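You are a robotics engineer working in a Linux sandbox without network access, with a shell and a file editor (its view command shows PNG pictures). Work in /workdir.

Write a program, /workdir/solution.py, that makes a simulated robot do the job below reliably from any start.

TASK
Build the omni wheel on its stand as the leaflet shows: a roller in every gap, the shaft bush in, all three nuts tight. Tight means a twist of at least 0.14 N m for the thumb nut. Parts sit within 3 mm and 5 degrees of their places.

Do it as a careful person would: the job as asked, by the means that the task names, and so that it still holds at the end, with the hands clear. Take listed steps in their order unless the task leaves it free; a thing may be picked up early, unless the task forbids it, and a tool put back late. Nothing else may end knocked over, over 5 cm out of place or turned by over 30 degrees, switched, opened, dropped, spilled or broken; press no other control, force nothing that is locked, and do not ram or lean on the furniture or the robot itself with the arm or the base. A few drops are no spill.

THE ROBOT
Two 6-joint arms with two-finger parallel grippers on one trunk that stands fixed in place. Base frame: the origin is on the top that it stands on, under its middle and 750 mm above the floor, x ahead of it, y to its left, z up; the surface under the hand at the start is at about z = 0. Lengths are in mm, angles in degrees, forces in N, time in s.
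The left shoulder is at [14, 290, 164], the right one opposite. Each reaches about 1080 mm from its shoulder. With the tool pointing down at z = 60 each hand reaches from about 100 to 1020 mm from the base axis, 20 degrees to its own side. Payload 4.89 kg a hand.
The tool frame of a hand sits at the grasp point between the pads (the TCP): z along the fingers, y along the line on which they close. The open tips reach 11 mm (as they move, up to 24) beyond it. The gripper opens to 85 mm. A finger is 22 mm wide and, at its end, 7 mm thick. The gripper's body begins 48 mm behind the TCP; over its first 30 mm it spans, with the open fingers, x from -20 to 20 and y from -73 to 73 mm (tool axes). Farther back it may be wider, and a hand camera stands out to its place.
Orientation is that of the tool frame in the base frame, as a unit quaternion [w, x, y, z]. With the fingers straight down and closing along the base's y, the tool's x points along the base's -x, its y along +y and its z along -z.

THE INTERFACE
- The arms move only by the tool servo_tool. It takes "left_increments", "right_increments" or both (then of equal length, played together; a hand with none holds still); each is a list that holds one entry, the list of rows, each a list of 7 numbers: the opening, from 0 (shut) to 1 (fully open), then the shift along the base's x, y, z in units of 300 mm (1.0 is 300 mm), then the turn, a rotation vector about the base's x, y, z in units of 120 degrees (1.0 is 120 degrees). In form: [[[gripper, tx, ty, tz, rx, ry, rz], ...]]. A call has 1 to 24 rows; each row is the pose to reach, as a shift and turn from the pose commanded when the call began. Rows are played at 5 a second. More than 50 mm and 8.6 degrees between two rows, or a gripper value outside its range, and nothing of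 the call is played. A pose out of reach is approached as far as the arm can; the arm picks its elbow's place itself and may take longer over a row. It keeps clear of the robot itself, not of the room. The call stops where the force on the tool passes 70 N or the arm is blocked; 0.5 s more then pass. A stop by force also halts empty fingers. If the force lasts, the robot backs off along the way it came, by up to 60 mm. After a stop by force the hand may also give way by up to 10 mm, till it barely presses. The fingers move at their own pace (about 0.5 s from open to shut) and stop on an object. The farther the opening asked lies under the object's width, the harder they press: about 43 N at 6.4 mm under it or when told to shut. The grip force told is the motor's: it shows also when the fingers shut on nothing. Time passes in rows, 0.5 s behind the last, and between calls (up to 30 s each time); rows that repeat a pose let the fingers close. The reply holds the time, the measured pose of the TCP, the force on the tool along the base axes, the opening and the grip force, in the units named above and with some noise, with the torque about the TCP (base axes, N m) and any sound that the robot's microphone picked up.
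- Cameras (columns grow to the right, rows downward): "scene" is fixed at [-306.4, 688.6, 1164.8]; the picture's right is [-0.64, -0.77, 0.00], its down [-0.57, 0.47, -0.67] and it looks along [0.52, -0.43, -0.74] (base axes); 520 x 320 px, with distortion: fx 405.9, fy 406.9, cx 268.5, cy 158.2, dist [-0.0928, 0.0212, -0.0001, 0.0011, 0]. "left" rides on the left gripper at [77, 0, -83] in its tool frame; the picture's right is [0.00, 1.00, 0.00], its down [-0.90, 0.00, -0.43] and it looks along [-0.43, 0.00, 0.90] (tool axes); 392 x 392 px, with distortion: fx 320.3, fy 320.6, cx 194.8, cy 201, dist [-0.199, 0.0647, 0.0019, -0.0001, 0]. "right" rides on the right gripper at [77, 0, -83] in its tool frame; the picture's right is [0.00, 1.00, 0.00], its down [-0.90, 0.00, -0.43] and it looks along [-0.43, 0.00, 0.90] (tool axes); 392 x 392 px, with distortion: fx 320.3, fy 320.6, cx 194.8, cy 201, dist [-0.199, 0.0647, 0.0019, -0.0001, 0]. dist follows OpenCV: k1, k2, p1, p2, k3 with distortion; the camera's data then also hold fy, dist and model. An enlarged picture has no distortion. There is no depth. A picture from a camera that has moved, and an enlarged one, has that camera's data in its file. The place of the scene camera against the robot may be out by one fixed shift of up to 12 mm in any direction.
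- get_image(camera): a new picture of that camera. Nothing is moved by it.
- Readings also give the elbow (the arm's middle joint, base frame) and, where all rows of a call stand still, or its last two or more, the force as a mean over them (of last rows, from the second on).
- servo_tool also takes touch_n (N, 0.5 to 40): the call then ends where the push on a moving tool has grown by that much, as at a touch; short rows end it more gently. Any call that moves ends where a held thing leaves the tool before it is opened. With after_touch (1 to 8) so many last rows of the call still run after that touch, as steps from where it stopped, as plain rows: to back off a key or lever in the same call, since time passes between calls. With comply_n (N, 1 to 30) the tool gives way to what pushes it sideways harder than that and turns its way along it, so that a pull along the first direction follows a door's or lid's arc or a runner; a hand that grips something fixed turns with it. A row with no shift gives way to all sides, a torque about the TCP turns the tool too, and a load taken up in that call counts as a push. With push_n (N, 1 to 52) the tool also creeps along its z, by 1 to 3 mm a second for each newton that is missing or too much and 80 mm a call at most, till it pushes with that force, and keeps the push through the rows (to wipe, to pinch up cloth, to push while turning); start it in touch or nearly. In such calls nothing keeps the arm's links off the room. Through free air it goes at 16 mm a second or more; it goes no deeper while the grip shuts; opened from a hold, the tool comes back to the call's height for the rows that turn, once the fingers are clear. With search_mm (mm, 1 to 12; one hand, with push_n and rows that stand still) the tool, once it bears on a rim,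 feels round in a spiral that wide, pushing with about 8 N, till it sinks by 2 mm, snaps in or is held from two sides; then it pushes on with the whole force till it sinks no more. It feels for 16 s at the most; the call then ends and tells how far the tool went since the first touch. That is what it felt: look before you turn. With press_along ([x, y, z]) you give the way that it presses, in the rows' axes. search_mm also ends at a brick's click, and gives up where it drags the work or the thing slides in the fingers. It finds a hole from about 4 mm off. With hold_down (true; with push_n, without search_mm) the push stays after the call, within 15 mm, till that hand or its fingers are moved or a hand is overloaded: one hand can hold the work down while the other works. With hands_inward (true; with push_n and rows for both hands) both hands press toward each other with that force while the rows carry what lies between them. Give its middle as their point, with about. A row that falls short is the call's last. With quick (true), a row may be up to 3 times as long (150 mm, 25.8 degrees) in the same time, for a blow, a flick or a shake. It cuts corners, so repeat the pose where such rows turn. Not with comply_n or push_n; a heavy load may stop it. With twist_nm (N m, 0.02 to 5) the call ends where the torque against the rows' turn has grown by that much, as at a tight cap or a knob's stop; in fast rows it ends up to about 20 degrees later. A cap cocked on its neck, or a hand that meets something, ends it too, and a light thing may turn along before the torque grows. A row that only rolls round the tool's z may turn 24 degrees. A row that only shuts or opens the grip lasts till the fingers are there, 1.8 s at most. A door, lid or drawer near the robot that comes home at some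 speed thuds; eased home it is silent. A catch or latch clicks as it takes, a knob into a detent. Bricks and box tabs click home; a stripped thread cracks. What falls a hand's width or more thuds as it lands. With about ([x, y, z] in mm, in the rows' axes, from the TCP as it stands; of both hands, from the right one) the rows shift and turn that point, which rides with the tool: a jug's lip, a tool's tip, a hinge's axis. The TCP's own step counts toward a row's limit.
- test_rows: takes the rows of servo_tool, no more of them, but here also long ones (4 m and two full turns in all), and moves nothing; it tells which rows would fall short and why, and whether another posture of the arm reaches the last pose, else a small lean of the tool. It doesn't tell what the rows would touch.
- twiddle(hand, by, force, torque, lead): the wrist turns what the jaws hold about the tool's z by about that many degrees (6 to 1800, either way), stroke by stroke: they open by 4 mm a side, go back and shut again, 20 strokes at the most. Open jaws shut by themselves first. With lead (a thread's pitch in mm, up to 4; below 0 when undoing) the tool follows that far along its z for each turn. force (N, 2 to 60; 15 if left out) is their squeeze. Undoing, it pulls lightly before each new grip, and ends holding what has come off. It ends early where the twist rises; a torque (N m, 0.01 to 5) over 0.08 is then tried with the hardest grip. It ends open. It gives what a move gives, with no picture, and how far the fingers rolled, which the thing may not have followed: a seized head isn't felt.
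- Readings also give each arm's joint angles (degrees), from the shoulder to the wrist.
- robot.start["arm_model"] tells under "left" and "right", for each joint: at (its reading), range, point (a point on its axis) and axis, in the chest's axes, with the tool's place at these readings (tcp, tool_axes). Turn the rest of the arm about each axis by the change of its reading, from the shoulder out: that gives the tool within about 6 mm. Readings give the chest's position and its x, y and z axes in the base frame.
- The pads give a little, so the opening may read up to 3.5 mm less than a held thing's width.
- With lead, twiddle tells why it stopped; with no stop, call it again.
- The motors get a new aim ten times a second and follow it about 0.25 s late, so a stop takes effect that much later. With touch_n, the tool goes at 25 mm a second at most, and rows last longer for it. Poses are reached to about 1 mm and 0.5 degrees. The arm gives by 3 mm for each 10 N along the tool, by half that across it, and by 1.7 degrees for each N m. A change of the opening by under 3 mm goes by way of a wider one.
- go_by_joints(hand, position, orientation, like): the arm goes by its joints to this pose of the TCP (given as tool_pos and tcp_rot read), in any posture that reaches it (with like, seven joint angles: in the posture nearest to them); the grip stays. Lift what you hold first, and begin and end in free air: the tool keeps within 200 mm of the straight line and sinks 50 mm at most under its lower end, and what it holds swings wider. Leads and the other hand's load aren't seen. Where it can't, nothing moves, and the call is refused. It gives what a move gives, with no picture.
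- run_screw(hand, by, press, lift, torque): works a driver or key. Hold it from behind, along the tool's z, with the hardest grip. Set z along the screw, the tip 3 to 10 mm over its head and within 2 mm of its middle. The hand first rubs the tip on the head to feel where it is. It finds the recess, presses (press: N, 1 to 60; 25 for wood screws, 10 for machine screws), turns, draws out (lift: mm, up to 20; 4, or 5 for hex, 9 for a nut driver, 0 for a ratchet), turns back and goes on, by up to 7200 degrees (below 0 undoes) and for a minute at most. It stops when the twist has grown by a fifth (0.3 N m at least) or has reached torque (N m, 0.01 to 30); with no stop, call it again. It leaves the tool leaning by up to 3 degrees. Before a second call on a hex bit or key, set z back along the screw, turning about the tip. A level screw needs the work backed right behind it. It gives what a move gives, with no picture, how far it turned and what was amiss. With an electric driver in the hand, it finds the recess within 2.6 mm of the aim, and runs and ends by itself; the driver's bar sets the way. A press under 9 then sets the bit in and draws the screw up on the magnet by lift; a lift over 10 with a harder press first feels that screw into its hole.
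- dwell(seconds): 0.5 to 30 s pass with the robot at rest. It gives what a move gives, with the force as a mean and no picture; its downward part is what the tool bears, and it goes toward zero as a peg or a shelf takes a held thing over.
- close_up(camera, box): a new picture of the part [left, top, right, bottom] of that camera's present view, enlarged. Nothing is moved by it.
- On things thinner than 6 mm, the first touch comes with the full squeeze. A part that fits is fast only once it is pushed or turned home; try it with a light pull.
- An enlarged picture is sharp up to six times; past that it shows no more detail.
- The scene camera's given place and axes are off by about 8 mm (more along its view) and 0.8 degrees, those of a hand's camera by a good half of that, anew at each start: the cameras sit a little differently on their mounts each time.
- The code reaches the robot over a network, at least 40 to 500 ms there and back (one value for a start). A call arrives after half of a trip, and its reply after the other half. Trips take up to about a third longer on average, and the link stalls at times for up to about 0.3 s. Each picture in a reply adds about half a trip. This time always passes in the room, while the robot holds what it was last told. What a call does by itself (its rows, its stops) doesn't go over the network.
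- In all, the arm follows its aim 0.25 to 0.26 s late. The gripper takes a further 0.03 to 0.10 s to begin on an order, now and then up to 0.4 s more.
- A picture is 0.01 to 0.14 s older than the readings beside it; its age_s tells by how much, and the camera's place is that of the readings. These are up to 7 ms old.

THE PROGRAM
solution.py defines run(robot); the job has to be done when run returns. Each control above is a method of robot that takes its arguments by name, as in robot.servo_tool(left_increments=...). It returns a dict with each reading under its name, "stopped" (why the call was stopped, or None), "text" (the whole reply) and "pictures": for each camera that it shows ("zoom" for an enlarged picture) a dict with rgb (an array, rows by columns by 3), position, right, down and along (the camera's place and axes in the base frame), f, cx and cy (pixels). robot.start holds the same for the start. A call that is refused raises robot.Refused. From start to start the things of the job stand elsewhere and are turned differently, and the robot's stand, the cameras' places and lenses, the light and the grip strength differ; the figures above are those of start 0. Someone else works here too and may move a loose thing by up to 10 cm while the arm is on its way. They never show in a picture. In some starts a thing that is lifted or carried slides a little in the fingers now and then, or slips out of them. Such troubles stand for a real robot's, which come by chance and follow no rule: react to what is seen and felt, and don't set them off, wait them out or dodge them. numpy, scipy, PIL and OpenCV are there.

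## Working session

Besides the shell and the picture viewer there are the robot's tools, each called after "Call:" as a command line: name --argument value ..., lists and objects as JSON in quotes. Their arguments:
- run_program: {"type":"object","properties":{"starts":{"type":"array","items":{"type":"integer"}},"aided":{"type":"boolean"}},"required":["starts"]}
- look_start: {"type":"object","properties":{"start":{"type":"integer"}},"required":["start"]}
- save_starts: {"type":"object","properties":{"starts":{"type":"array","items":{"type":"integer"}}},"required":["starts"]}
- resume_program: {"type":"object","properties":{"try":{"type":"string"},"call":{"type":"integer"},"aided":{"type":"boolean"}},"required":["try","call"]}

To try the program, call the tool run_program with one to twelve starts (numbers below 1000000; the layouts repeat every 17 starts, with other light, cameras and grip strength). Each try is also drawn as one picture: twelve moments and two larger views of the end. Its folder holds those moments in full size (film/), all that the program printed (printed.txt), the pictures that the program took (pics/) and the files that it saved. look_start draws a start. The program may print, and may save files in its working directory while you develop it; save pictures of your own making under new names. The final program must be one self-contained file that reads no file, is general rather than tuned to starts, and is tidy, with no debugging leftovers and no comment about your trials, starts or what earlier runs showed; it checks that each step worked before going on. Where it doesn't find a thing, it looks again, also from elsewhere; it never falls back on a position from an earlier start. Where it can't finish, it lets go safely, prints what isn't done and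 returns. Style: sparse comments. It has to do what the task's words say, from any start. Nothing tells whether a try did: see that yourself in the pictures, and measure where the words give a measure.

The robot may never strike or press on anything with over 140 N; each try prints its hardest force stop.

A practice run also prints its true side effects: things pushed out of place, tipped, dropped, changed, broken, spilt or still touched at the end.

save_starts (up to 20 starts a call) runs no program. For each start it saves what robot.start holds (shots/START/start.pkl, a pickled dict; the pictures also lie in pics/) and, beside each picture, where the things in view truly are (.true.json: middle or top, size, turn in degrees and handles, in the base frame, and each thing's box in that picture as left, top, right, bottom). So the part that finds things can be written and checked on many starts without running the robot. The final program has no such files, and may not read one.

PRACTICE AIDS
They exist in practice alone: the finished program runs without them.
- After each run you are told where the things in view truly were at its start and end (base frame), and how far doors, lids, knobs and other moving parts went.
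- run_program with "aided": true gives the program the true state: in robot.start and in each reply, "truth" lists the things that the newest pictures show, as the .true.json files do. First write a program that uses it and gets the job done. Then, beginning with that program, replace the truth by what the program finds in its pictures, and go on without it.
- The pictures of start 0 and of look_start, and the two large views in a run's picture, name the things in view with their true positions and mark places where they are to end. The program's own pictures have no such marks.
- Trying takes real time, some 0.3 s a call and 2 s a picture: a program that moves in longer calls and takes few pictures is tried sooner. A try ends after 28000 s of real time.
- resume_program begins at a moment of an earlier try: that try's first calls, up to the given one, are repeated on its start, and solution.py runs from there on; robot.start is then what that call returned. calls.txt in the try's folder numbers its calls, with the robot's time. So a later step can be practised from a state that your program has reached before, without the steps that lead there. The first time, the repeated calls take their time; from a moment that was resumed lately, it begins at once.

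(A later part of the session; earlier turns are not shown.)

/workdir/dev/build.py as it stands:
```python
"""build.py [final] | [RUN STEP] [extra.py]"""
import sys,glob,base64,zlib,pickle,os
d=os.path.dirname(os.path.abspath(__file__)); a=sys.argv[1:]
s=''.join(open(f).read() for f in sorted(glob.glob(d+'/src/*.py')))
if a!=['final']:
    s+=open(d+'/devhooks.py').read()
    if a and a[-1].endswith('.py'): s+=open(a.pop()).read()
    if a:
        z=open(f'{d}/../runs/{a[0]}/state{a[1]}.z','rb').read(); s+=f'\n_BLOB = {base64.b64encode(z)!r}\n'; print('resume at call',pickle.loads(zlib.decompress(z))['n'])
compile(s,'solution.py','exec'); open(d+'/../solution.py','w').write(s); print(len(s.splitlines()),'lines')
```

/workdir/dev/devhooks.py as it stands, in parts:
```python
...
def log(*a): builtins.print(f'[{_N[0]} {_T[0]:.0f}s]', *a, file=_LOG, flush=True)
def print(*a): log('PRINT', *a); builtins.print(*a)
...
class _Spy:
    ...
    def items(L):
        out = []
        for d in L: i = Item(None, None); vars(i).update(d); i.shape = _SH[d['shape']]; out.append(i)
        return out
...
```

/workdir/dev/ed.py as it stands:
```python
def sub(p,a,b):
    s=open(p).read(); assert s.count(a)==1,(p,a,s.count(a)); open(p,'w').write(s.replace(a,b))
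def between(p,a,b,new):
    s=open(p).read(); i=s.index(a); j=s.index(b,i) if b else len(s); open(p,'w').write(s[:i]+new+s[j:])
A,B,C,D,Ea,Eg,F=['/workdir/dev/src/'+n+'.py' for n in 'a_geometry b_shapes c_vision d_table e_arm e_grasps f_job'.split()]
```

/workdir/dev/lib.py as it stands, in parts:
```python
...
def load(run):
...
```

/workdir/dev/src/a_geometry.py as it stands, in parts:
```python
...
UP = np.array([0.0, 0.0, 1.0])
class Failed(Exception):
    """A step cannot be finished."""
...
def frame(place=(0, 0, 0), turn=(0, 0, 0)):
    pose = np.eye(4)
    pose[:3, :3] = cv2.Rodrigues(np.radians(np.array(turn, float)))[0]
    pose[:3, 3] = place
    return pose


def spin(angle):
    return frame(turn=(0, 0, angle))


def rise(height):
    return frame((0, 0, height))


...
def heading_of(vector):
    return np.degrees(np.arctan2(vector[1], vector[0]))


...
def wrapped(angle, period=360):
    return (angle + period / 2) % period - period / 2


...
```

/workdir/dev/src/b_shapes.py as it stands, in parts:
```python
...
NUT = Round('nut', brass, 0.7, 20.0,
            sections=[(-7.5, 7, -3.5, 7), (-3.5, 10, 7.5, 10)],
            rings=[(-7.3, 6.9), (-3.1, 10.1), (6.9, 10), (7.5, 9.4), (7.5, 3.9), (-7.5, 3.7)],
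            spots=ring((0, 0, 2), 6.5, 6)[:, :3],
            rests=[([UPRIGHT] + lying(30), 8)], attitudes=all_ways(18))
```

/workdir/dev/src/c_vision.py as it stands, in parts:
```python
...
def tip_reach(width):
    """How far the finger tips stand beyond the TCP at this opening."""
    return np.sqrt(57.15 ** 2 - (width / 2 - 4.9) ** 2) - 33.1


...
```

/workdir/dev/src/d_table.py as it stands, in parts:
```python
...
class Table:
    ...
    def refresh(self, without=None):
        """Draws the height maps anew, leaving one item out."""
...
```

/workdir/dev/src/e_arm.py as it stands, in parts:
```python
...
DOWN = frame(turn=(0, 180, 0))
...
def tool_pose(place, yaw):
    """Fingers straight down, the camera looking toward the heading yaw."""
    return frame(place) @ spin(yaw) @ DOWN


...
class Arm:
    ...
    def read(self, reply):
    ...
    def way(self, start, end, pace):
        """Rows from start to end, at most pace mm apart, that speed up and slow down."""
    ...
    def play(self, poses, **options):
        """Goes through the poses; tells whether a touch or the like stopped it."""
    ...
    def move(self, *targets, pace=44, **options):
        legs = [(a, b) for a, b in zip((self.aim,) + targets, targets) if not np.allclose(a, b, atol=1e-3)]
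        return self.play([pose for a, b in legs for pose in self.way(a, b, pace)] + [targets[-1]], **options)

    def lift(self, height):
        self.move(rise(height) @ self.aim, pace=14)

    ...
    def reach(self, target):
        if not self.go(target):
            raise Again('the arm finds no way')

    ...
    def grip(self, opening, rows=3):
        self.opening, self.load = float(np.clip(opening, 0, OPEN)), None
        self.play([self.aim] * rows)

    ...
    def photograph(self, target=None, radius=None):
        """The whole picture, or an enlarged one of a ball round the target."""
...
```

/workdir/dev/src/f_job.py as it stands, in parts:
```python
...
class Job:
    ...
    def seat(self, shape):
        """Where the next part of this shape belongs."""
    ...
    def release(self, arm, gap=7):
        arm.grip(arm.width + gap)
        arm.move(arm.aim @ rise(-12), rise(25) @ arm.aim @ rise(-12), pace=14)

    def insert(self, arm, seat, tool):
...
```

```bash
cd /workdir/runs; ls; tail -60 017_start2/log.txt | grep -v "<" | cut -c1-170
```

```text
003_start0
004_start0
005_start0
005_start1
005_start2
005_start3
005_start4
005_start5
005_start6
005_start7
005_start8
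006_start10
006_start11
006_start12
006_start13
006_start14
006_start15
006_start16
006_start9
007_start0
008_start0
009_start1
009_start14
009_start15
009_start5
010_start2
011_start2
012_start2
013_start2
014_start2
015_start2
016_start2
017_start2
018_start17
018_start18
018_start22
018_start32
019_start35
019_start37
019_start38
019_start39
019_start40
019_start41
019_start42
019_start45
019_start47
019_start48
019_start49
019_start50
x
[678 838s] limit 0.14 True turned 5 [ 0.  -0.9  1. ] -0.085 19.2
[679 838s]    nut z 94.49 score 0.74 real 344 [[[317.0, -147.0, 16.0], [20.0, 19.0, 15.0], 111.0, 0, [8.0, 23.0]], [[358.0, 50.0, 93.0], [20.0, 19.0, 15.0], -153.0, 0, [8
[683 842s] limit 0.17 True turned 5 [-0.5 -0.6  1. ] -0.102 18.8
[684 842s]    nut z 94.24 score 0.74 real 355 [[[317.0, -147.0, 16.0], [20.0, 19.0, 15.0], 111.0, 0, [8.0, 23.0]], [[358.0, 50.0, 93.0], [20.0, 19.0, 15.0], -153.0, 0, [8
[688 846s] limit 0.2 True turned 7 [ 0.3 -1.3  0.8] -0.118 18.9
[689 846s]    nut z 94.12 score 0.73 real 365 [[[317.0, -147.0, 16.0], [20.0, 19.0, 15.0], 111.0, 0, [8.0, 23.0]], [[358.0, 50.0, 93.0], [20.0, 19.0, 15.0], -155.0, 0, [8
[693 851s] limit 0.24 True turned 14 [ 1.6 -0.6 -0.2] -0.047 19.3
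[694 851s]    nut z 94.04 score 0.74 real 381 [[[317.0, -147.0, 16.0], [20.0, 19.0, 15.0], 111.0, 0, [8.0, 23.0]], [[358.0, 50.0, 93.0], [20.0, 19.0, 15.0], -160.0, 0, [8
[698 857s] limit 0.28 True turned 20 [0.2 0.1 0.4] -0.04 19.1
[699 857s]    nut z 94.34 score 0.76 real 398 [[[317.0, -147.0, 16.0], [20.0, 19.0, 15.0], 111.0, 0, [8.0, 23.0]], [[358.0, 50.0, 93.0], [20.0, 19.0, 15.0], -166.0, 0, [8
[703 866s] limit 0.33 False turned 64 [-2.1  2.3  1. ] 0.235 19.5
[704 866s]    nut z 94.65 score 0.73 real 422 [[[317.0, -147.0, 16.0], [20.0, 19.0, 15.0], 111.0, 0, [8.0, 23.0]], [[358.0, 50.0, 93.0], [20.0, 19.0, 15.0], -171.0, 0, [8
[711 874s] centred 0.2 True turned 4 [-0.1 -1.  -0.3] -0.08 19.5
[712 874s]    nut z 94.02 score 0.71 real 436 [[[317.0, -147.0, 16.0], [20.0, 19.0, 15.0], 111.0, 0, [8.0, 23.0]], [[358.0, 50.0, 93.0], [20.0, 19.0, 15.0], -171.0, 0, [8
[716 878s] centred 0.28 True turned 6 [ 0.5  0.  -0.5] -0.01 19.3
[717 878s]    nut z 94.42 score 0.72 real 451 [[[317.0, -147.0, 16.0], [20.0, 19.0, 15.0], 111.0, 0, [8.0, 23.0]], [[358.0, 50.0, 93.0], [20.0, 19.0, 15.0], -171.0, 0, [8
[721 883s] centred 0.4 False turned 24 [ 0.6  0.  -0.3] 0.12 20.1
[722 883s]    nut z 94.20 score 0.73 real 467 [[[317.0, -147.0, 16.0], [20.0, 19.0, 15.0], 111.0, 0, [8.0, 23.0]], [[358.0, 49.0, 93.0], [20.0, 19.0, 15.0], -172.0, 0, [8
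[725 897s] -21.03285873343804
[726 897s]    nut z 94.74 score 0.75 real 497 [[[317.0, -147.0, 16.0], [20.0, 19.0, 15.0], 111.0, 0, [8.0, 23.0]], [[358.0, 49.0, 93.0], [20.0, 19.0, 15.0], -172.0, 0, [8
[727 908s] -30.455511689373004
[728 908s]    nut z 95.14 score 0.75 real 528 [[[317.0, -147.0, 16.0], [20.0, 19.0, 15.0], 111.0, 0, [8.0, 23.0]], [[359.0, 49.0, 93.0], [20.0, 19.0, 15.0], -172.0, 0, [8
[729 910s]   grip 37.2 -> 37.1 [360.2   48.18 115.47] err [0. 0. 0.] F [-1.  -0.6  0.8]
[730 912s] Traceback (most recent call last):
  File "solution.py", line 1510, in run
    try: _run(_Spy(robot))
         ~~~~^^^^^^^^^^^^^
  File "solution.py", line 1430, in run
    job.build()
    ~~~~~~~~~^^
  File "solution.py", line 1506, in _b
    return _build(job)
  File "solution.py", line 1218, in build
    self.install(shape)
    ~~~~~~~~~~~~^^^^^^^
    Job.install = lambda s, shape: inst(s, shape) if next(cnt) >= done else None
                                   ~~~~^^^^^^^^^^
  File "solution.py", line 1473, in g
    r = f(*a, **k)
  File "solution.py", line 1237, in install
    if self.attempt(item, seat):
       ~~~~~~~~~~~~^^^^^^^^^^^^
  File "solution.py", line 1256, in attempt
    self.screw_on(arm, seat, tool)
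    ~~~~~~~~~~~~~^^^^^^^^^^^^^^^^^
  File "solution.py", line 1565, in _screw
    raise Failed('stop')

[730 912s] END real 530
```

```bash
cd /workdir/dev; cat > x7.py <<'E'

def _inst(self, item, seat):
    arm = self.arms[1]; arm.read(self.robot.start); arm.aim = arm.pose; item.pose = seat; self.table.refresh(item)
    arm.grip(27, 1); arm.lift(12)
    def true():
        arm.photograph(seat[:3, 3] + 5 * UP, 30)
        tr = _T[1].get('truth', []); tr = tr.get('things', []) if isinstance(tr, dict) else tr
        L = [[v for k, v in t.items() if k not in ('box', 'name')] for t in tr if 'nut' in t['name']]
        l = min(L, key=lambda l: norm(np.array(l[0]) - seat[:3, 3])); return l[0], l[2]
    nut = seat[:3, 3] + (tip_reach(NUT.width) - 2.5) * UP
    heading, outward = arm.heading(tool_pose(nut, 0)), heading_of((seat - self.scout.stand)[:, 3])
    middle = heading + wrapped(outward - heading, 180)
    sgn = np.cos(np.radians(middle - outward))
    def T(yaw, hold): return frame(nut) @ spin(middle + yaw) @ frame((sgn * hold, 0, 0)) @ DOWN
    arm.reach(rise(22) @ T(0, 6)); arm.move(T(0, 6), pace=5, touch_n=6)
    def stroke(hold, half, opening, twist, step=8):
        arm.grip(27, 1); arm.play([T(a, hold) for a in np.linspace(arm.yaw - middle, half, int(abs(arm.yaw - middle - half) / 8) + 2)])
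        arm.grip(opening, 1); gf = _T[1]['right_grasp_force']; t0 = arm.torque[2]; f0 = arm.force; w0 = arm.width; a = true()
        st = arm.play([T(a, hold) for a in np.linspace(half, -half, int(2 * half / step) + 1)[1:]], twist_nm=twist)
        log('X hold', hold, 'open', opening, 'twist', twist, 'step', step, '->', st, round(middle + half - arm.yaw), 'gf', gf, _T[1]['right_grasp_force'], 'w', w0, arm.width, 'T', t0, arm.torque[2], f0, arm.force, 'yaw', a[1], true())
        return st
    for k in range(11): stroke(6, 32, 10, 0.17)
    for k in range(3): stroke(6, 32, 0, 0.17)
    for tw in (0.14, 0.17, 0.2, 0.24, 0.28): stroke(3, 20, 0, tw, 4)
    for tw in (0.17, 0.2, 0.24, 0.28, 0.33): stroke(0, 12, 0, tw, 4)
    arm.grip(27, 1); arm.move(T(0, 0))
    for tq in (0.2, 0.3):
        rep = self.robot.twiddle(hand=arm.side, by=20, lead=1.0, torque=tq); arm.read(rep); arm.aim = arm.pose; arm.opening = arm.width; log('X twiddle', tq, arm.yaw - middle, true())
    self.release(arm)
    raise Failed('stop')
Job.install = _inst
E
python3 build.py 019_start50 20 x7.py; grep -E "calibrate|STEP 1 " ../runs/019_start50/log.txt | head -3; grep twiddle ../runs/017_start2/log.txt | cut -c1-600
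```

```text
resume at call 763
1721 lines
[53 81s] calibrate left [329.52  -0.71  33.6 ] tilt 0.1 ax 81 yaw -0.0 [-2.8   0.28 -2.37] [ 0.25  0.48 -0.07] [-0.28 -0.5  -0.5 ]
[79 121s] calibrate right [329.5   -0.06  34.48] tilt 0.1 ax 45 yaw 0.0 [-0.71  0.92  2.89] [-0.02  0.31 -0.17] [-0.35  0.25  0.24]
[79 121s] === STEP 1 blue carrier real 447
[725 897s]       < twiddle {'hand': 'right', 'by': 20, 'lead': 1.0, 'torque': 0.2} fingers rolled: 20.0 | strokes: 2  [357.7, 49.3, 115.3] [0.9, 0.2, -0.1] 30.2
[727 908s]       < twiddle {'hand': 'right', 'by': 20, 'lead': 1.0, 'torque': 0.3} fingers rolled: 2.0 | strokes: 2 | stopped: the twist at the wrist rose to the torque asked for | STOP [360.3, 48.3, 116.0] [1.2, -0.1, 0.1] 30.2
```

Call:
resume_program --try "019_start50" --call 810 --aided true

```text
start 50: the program ran to its end; ended at 1408 s after 9 calls; force stops 0; side effects: wheel nut2 is still touched; picture: runs/020_start50/film.png
truly, at the start (base frame, mm): roller carrier middle [279.0, 441.0, 15.0], turned -32.0 degrees; rubber roller middle [450.0, -150.0, 22.0], turned -90.0 degrees; rubber roller middle [450.0, -202.0, 22.0], turned -90.0 degrees; rubber roller middle [450.0, -254.0, 22.0], turned -90.0 degrees; rubber roller middle [450.0, -306.0, 22.0], turned -90.0 degrees; rubber roller middle [450.0, -358.0, 22.0], turned -90.0 degrees; rubber roller middle [450.0, -410.0, 22.0], turned -90.0 degrees; carrier cover middle [440.0, 358.0, 13.0], turned -98.0 degrees; roller carrier middle [220.0, 170.0, 16.0], turned 124.0 degrees; rubber roller middle [365.0, -150.0, 22.0], turned -90.0 degrees; rubber roller middle [365.0, -202.0, 22.0], turned -90.0 degrees; rubber roller middle [365.0, -254.0, 22.0], turned -90.0 degrees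; rubber roller middle [365.0, -306.0, 22.0], turned -90.0 degrees; rubber roller middle [365.0, -358.0, 22.0], turned -90.0 degrees; rubber roller middle [365.0, -410.0, 22.0], turned -90.0 degrees; carrier cover middle [440.0, 202.0, 13.0], turned -58.0 degrees
truly, at the end (base frame, mm): roller carrier middle [329.0, 0.0, 42.0], turned -90.0 degrees; rubber roller middle [372.0, 25.0, 47.0], turned -150.0 degrees; rubber roller middle [372.0, -25.0, 47.0], turned 150.0 degrees; rubber roller middle [379.0, -1.0, 73.0], turned 0.0 degrees; rubber roller middle [286.0, -25.0, 47.0], turned 29.0 degrees; carrier cover middle [329.0, 0.0, 55.0], turned 150.0 degrees; roller carrier middle [330.0, -1.0, 68.0], turned 150.0 degrees; rubber roller middle [329.0, -50.0, 47.0], turned -90.0 degrees; rubber roller middle [279.0, 0.0, 73.0], turned -180.0 degrees; rubber roller middle [355.0, -44.0, 73.0], turned 120.0 degrees; rubber roller middle [304.0, -44.0, 73.0], turned 60.0 degrees; rubber roller middle [305.0, 43.0, 73.0], turned 120.0 degrees; carrier cover middle [330.0, -1.0, 81.0], turned -90.0 degrees; shaft bush middle [329.0, 0.0, 67.0], turned 94.0 degrees; thumb nut middle [316.0, 24.0, 93.0], turned 11.0 degrees; thumb nut middle [358.0, 0.0, 93.0], turned -14.0 degrees
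norm(np.array(l[0]) - seat[:3, 3])); return l[0], l[2]
ValueError: min() iterable argument is empty
```

```bash
cd /workdir/dev; tail -12 ../runs/020_start50/log.txt | cut -c1-200 | head -3; python3 - <<'E'
from ed import *
sub('x7.py',"""        arm.photograph(seat[:3, 3] + 5 * UP, 30)
        tr = _T[1].get('truth', []); tr = tr.get('things', []) if isinstance(tr, dict) else tr
        L = [[v for k, v in t.items() if k not in ('box', 'name')] for t in tr if 'nut' in t['name']]
        l = min(L, key=lambda l: norm(np.array(l[0]) - seat[:3, 3])); return l[0], l[2]
""","""        for way in list(ways):
            way()
            tr = _T[1].get('truth', []); tr = tr.get('things', []) if isinstance(tr, dict) else tr
            L = [[v for k, v in t.items() if k not in ('box', 'name')] for t in tr if 'nut' in t['name']]
            L = [l for l in L if norm(np.array(l[0]) - seat[:3, 3]) < 10]
            if L:
                ways.remove(way); ways.insert(0, way); return L[0][0], L[0][2]
            if _N[0] < 700: log('no nut', [t['name'][:8] for t in tr])
        return None, None
    ways = [lambda: arm.photograph(seat[:3, 3] + 5 * UP, 5), lambda: self.robot.get_image(camera='scene'), lambda: self.robot.get_image(camera='left')]
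""")
E
python3 build.py 019_start50 19 x7.py
```

```text
                               ~~~~~~~~~~~~^^^^^^^^^^^^
  File "solution.py", line 1710, in _inst
    for k in range(11): stroke(6, 32, 10, 0.17)
resume at call 615
1727 lines
```

Call:
resume_program --try "019_start50" --call 663 --aided true

```text
start 50: the program ran to its end; ended at 1358 s after 161 calls; force stops 0; side effects: none; picture: runs/021_start50/film.png
truly, at the start (base frame, mm): roller carrier middle [279.0, 441.0, 15.0], turned -32.0 degrees; rubber roller middle [450.0, -150.0, 22.0], turned -90.0 degrees; rubber roller middle [450.0, -202.0, 22.0], turned -90.0 degrees; rubber roller middle [450.0, -254.0, 22.0], turned -90.0 degrees; rubber roller middle [450.0, -306.0, 22.0], turned -90.0 degrees; rubber roller middle [450.0, -358.0, 22.0], turned -90.0 degrees; rubber roller middle [450.0, -410.0, 22.0], turned -90.0 degrees; carrier cover middle [440.0, 358.0, 13.0], turned -98.0 degrees; roller carrier middle [220.0, 170.0, 16.0], turned 124.0 degrees; rubber roller middle [365.0, -150.0, 22.0], turned -90.0 degrees; rubber roller middle [365.0, -202.0, 22.0], turned -90.0 degrees; rubber roller middle [365.0, -254.0, 22.0], turned -90.0 degrees; rubber roller middle [365.0, -306.0, 22.0], turned -90.0 degrees; rubber roller middle [365.0, -358.0, 22.0], turned -90.0 degrees; rubber roller middle [365.0, -410.0, 22.0], turned -90.0 degrees; carrier cover middle [440.0, 202.0, 13.0], turned -58.0 degrees
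truly, at the end (base frame, mm): rubber roller middle [372.0, 25.0, 47.0], turned -150.0 degrees; carrier cover middle [329.0, 0.0, 55.0], turned 150.0 degrees; rubber roller middle [305.0, 43.0, 72.0], turned 120.0 degrees; carrier cover middle [329.0, 0.0, 81.0], turned -90.0 degrees; shaft bush middle [329.0, 0.0, 67.0], turned 75.0 degrees; thumb nut middle [316.0, 24.0, 93.0], turned 8.0 degrees; thumb nut middle [227.0, -231.0, 16.0], turned 96.0 degrees; drink bottle cap middle [631.0, -464.0, 228.0], turned -65.0 degrees; wheel parts board middle [360.0, -280.0, 12.0], turned -90.0 degrees; wheel parts board middle [360.0, 280.0, 4.0], turned -90.0 degrees; drink bottle middle [631.0, -464.0, 118.0], turned -65.0 degrees; wheel leaflet middle [635.0, 370.0, 133.0], turned -90.0 degrees; block middle [633.0, -361.0, 38.0], turned -104.0 degrees; cardboard flap middle [621.0, -193.0, 64.0], turned to -0.0 degrees (shut 0.0, open 150.0)
truly, parts that move: cardboard flap turns from 0 (shut) to 150 (open) degrees: -0 at the start, -0 to -0 on the way, -0 at the end
Not finished: stop. Still to do: nut, nut.
```

```bash
cd /workdir/runs; grep -E " X |no nut|twiddle|Error" 021_start50/log.txt | cut -c1-260 | head -50
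```

```text
[625 1118s] no nut ['roller c', 'rubber r', 'rubber r', 'rubber r', 'rubber r', 'rubber r', 'rubber r', 'carrier ', 'roller c', 'rubber r', 'rubber r', 'rubber r', 'rubber r', 'rubber r', 'rubber r', 'carrier ']
[628 1121s] X hold 6 open 10 twist 0.17 step 8 -> False 64 gf 20.1 20.0 w 19.4 19.4 T 0.0 0.04 [-0.3  1.7 -0.2] [2.6 2.7 1.2] yaw -31.0 ([316.0, 24.0, 94.0], -93.0)
[634 1131s] X hold 6 open 10 twist 0.17 step 8 -> False 64 gf 19.9 19.5 w 19.4 19.0 T 0.0 -0.01 [0.6 2.6 0.2] [ 2.1  0.  -0.1] yaw -94.0 ([316.0, 24.0, 94.0], -162.0)
[640 1140s] X hold 6 open 10 twist 0.17 step 8 -> False 64 gf 20.4 20.2 w 19.7 19.7 T 0.02 0.04 [ 1.4  2.  -0.7] [1.8 0.2 0.4] yaw -162.0 ([316.0, 24.0, 94.0], 132.0)
[646 1149s] X hold 6 open 10 twist 0.17 step 8 -> False 64 gf 22.4 22.5 w 20.2 20.2 T -0.02 -0.01 [0.3 0.8 0.2] [ 1.6  1.  -0.7] yaw 132.0 ([316.0, 24.0, 94.0], 68.0)
[652 1159s] X hold 6 open 10 twist 0.17 step 8 -> True 59 gf 20.9 19.7 w 20.2 19.4 T -0.02 -0.06 [0.4 1.8 1.7] [ 0.5 -0.2  0.9] yaw 69.0 ([316.0, 24.0, 93.0], 22.0)
[658 1168s] X hold 6 open 10 twist 0.17 step 8 -> True 30 gf 20.5 18.7 w 19.8 19.3 T 0.02 -0.05 [-0.6  0.8  0.3] [-0.4 -0.5 -0.2] yaw 22.0 ([316.0, 24.0, 93.0], 16.0)
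[664 1176s] X hold 6 open 10 twist 0.17 step 8 -> False 64 gf 19.6 18.5 w 19.6 19.3 T -0.01 -0.02 [ 0.4 -0.5  0.1] [ 0.3  0.  -0.4] yaw 16.0 ([316.0, 24.0, 93.0], 15.0)
[670 1186s] X hold 6 open 10 twist 0.17 step 8 -> False 64 gf 19.6 19.0 w 19.5 19.4 T 0.03 -0.03 [-1.2 -0.7 -0.7] [-1.8 -1.5  0. ] yaw 15.0 ([316.0, 24.0, 93.0], 14.0)
[676 1196s] X hold 6 open 10 twist 0.17 step 8 -> False 64 gf 19.6 18.8 w 19.7 19.1 T 0.03 0.02 [1.1 2.8 0.3] [-2.7  0.3  0.8] yaw 14.0 ([316.0, 24.0, 93.0], 14.0)
[682 1205s] X hold 6 open 10 twist 0.17 step 8 -> False 64 gf 19.7 18.9 w 19.6 19.4 T 0.04 0.01 [-1.6 -1.8  1.3] [-3.2 -0.3  1.1] yaw 14.0 ([316.0, 24.0, 93.0], 14.0)
[688 1215s] X hold 6 open 10 twist 0.17 step 8 -> False 64 gf 19.2 19.2 w 19.4 19.2 T 0.02 -0.07 [-0.9 -0.4  1.4] [-2.1 -0.5 -0.4] yaw 14.0 ([316.0, 24.0, 93.0], 14.0)
[694 1225s] X hold 6 open 0 twist 0.17 step 8 -> False 64 gf 23.6 23.4 w 19.7 19.3 T 0.06 -0.04 [-0.2  0.9  0.9] [0.4 0.7 0.3] yaw 14.0 ([316.0, 24.0, 93.0], 12.0)
[700 1235s] X hold 6 open 0 twist 0.17 step 8 -> False 64 gf 23.6 23.9 w 19.2 19.2 T 0.06 -0.01 [-0.7 -0.7  1.1] [-2.  -2.2  0.5] yaw 12.0 ([316.0, 24.0, 93.0], 12.0)
[706 1244s] X hold 6 open 0 twist 0.17 step 8 -> False 64 gf 24.2 23.3 w 19.3 19.3 T 0.05 -0.07 [-0.2  0.3  0.5] [-1.   1.6 -0.2] yaw 12.0 ([316.0, 24.0, 93.0], 11.0)
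[712 1253s] X hold 3 open 0 twist 0.14 step 4 -> True 22 gf 23.7 24.0 w 20.1 18.9 T 0.0 -0.07 [ 0.  -1.1  1.1] [-0.3 -0.3  1. ] yaw 12.0 ([316.0, 24.0, 93.0], 11.0)
[718 1262s] X hold 3 open 0 twist 0.17 step 4 -> True 23 gf 24.0 23.6 w 19.9 19.3 T -0.01 -0.04 [-0.3 -0.5  0.3] [ 1.3 -0.2  0.1] yaw 11.0 ([316.0, 24.0, 93.0], 11.0)
[724 1270s] X hold 3 open 0 twist 0.2 step 4 -> True 24 gf 24.0 24.1 w 20.0 19.3 T -0.01 0.05 [-0.2 -0.6  0.1] [ 0.1  0.  -0.5] yaw 11.0 ([316.0, 24.0, 93.0], 11.0)
[730 1280s] X hold 3 open 0 twist 0.24 step 4 -> False 40 gf 23.4 23.9 w 19.9 19.9 T 0.0 0.1 [0.6 0.5 1.3] [-0.1  0.3  0.5] yaw 11.0 ([316.0, 24.0, 93.0], 10.0)
[736 1289s] X hold 3 open 0 twist 0.28 step 4 -> False 40 gf 24.2 24.4 w 19.9 19.9 T 0.02 0.12 [-1.   0.1  0.5] [1.  0.5 0.4] yaw 11.0 ([316.0, 24.0, 93.0], 10.0)
[742 1298s] X hold 0 open 0 twist 0.17 step 4 -> True 16 gf 24.0 23.4 w 20.2 19.1 T 0.02 -0.06 [0.7 1.2 0.3] [ 0.  -0.6  1.1] yaw 10.0 ([316.0, 24.0, 93.0], 10.0)
[748 1305s] X hold 0 open 0 twist 0.2 step 4 -> True 17 gf 24.1 23.0 w 20.1 19.4 T 0.01 -0.03 [-0.4  0.2  0.4] [ 0.2 -0.5  0.3] yaw 10.0 ([316.0, 24.0, 93.0], 10.0)
[754 1312s] X hold 0 open 0 twist 0.24 step 4 -> False 24 gf 23.5 23.4 w 19.7 19.5 T 0.02 0.19 [0.2 0.8 0.9] [ 0.3 -0.1 -0.2] yaw 10.0 ([316.0, 24.0, 93.0], 9.0)
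[760 1320s] X hold 0 open 0 twist 0.28 step 4 -> False 24 gf 24.0 23.9 w 19.9 19.6 T -0.02 0.18 [ 1.6  2.1 -0.4] [1.4 0.5 0.5] yaw 9.0 ([316.0, 24.0, 93.0], 9.0)
[766 1328s] X hold 0 open 0 twist 0.33 step 4 -> False 24 gf 23.5 23.7 w 19.8 19.6 T -0.04 0.15 [-0.4  1.2 -0.2] [3.2 2.5 0.7] yaw 9.0 ([316.0, 24.0, 93.0], 9.0)
[769 1343s]       < twiddle {'hand': 'right', 'by': 20, 'lead': 1.0, 'torque': 0.2} fingers rolled: 2.0 | strokes: 2 | stopped: the twist at the wrist rose to the torque asked for | STOP [315.7, 24.3, 115.3] [0.2, 0.0, -0.4] 29.6
[770 1343s] X twiddle 0.2 -7.326086180338848 ([316.0, 24.0, 93.0], 8.0)
[771 1350s]       < twiddle {'hand': 'right', 'by': 20, 'lead': 1.0, 'torque': 0.3} fingers rolled: 20.0 | strokes: 1  [315.7, 24.7, 115.3] [0.2, 0.6, -0.6] 30.0
[772 1350s] X twiddle 0.3 -27.578685941384066 ([316.0, 24.0, 93.0], 8.0)
```

```bash
cd /workdir; cat > solution.py <<'E'
def run(robot):
    r = robot.servo_tool(left_increments=[[[0]*7]*4], right_increments=[[[0]*7]*4])
    print('GRIP', r['left_grasp_force'], r['right_grasp_force'])
    raise SystemExit('probe only')
E
```

```text
(no output)
```

```bash
cd /workdir; python3 - <<'E'
import pickle,glob
for f in sorted(glob.glob('shots/*/start.pkl'))[:3]:
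    s=pickle.load(open(f,'rb')); print(f,[k for k in s]); print(s['text'][:100])
import numpy as np
print(sorted((tuple(pickle.load(open(f,'rb'))['arm_model']['right']['point'][0]),tuple(pickle.load(open(f,'rb'))['chest position'])) for f in glob.glob('shots/*/start.pkl')))
E
grep -l "grasp_force" runs/*/log.txt runs/*/printed.txt | head
```

```text
shots/0/start.pkl ['stopped', 'text', 'time', 'left_tool_pos', 'left_tcp_rot', 'left_ft_force', 'left_wrist_torque', 'left_width', 'left_grasp_force', 'left_joint angles', 'left_elbow', 'right_tool_pos', 'right_tcp_rot', 'right_ft_force', 'right_wrist_torque', 'right_width', 'right_grasp_force', 'right_joint angles', 'right_elbow', 'chest position', 'chest axes', 'pictures', 'arm_model']
time: 0.0
left_tool_pos: [643.2, 73.6, 268.3]
left_tcp_rot: [0.0, 0.0, 1.0, 0.0]
left_ft_force: [-0.
shots/1/start.pkl ['stopped', 'text', 'time', 'left_tool_pos', 'left_tcp_rot', 'left_ft_force', 'left_wrist_torque', 'left_width', 'left_grasp_force', 'left_joint angles', 'left_elbow', 'right_tool_pos', 'right_tcp_rot', 'right_ft_force', 'right_wrist_torque', 'right_width', 'right_grasp_force', 'right_joint angles', 'right_elbow', 'chest position', 'chest axes', 'pictures', 'arm_model']
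time: 0.0
left_tool_pos: [474.8, 0.9, 290.0]
left_tcp_rot: [0.0, 0.0, 1.0, 0.0]
left_ft_force: [0.5,
shots/10/start.pkl ['stopped', 'text', 'time', 'left_tool_pos', 'left_tcp_rot', 'left_ft_force', 'left_wrist_torque', 'left_width', 'left_grasp_force', 'left_joint angles', 'left_elbow', 'right_tool_pos', 'right_tcp_rot', 'right_ft_force', 'right_wrist_torque', 'right_width', 'right_grasp_force', 'right_joint angles', 'right_elbow', 'chest position', 'chest axes', 'pictures', 'arm_model']
time: 0.0
left_tool_pos: [559.8, 38.7, 323.7]
left_tcp_rot: [0.0, 0.0, 1.0, 0.0]
left_ft_force: [-0.
[((60.0, -420.0, 0.0), (-0.2, -0.0, 164.1)), ((60.0, -420.0, 0.0), (-0.1, -0.1, 163.9)), ((60.0, -420.0, 0.0), (-0.1, -0.0, 163.9)), ((60.0, -420.0, 0.0), (-0.1, 0.0, 163.9)), ((60.0, -420.0, 0.0), (-0.1, 0.0, 164.1)), ((60.0, -420.0, 0.0), (-0.1, 0.0, 164.2)), ((60.0, -420.0, 0.0), (-0.1, 0.1, 164.0)), ((60.0, -420.0, 0.0), (-0.1, 0.1, 164.1)), ((60.0, -420.0, 0.0), (0.0, -0.1, 163.8)), ((60.0, -420.0, 0.0), (-0.0, -0.1, 163.9)), ((60.0, -420.0, 0.0), (0.0, 0.0, 163.9)), ((60.0, -420.0, 0.0), (-0.0, -0.0, 163.9)), ((60.0, -420.0, 0.0), (0.0, 0.0, 164.1)), ((60.0, -420.0, 0.0), (0.0, 0.2, 163.9)), ((60.0, -420.0, 0.0), (0.1, -0.2, 164.0)), ((60.0, -420.0, 0.0), (0.1, -0.1, 164.1)), ((60.0, -420.0, 0.0), (0.1, -0.0, 163.9))]
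runs/013_start2/log.txt
runs/020_start50/log.txt
runs/003_start0/printed.txt
```

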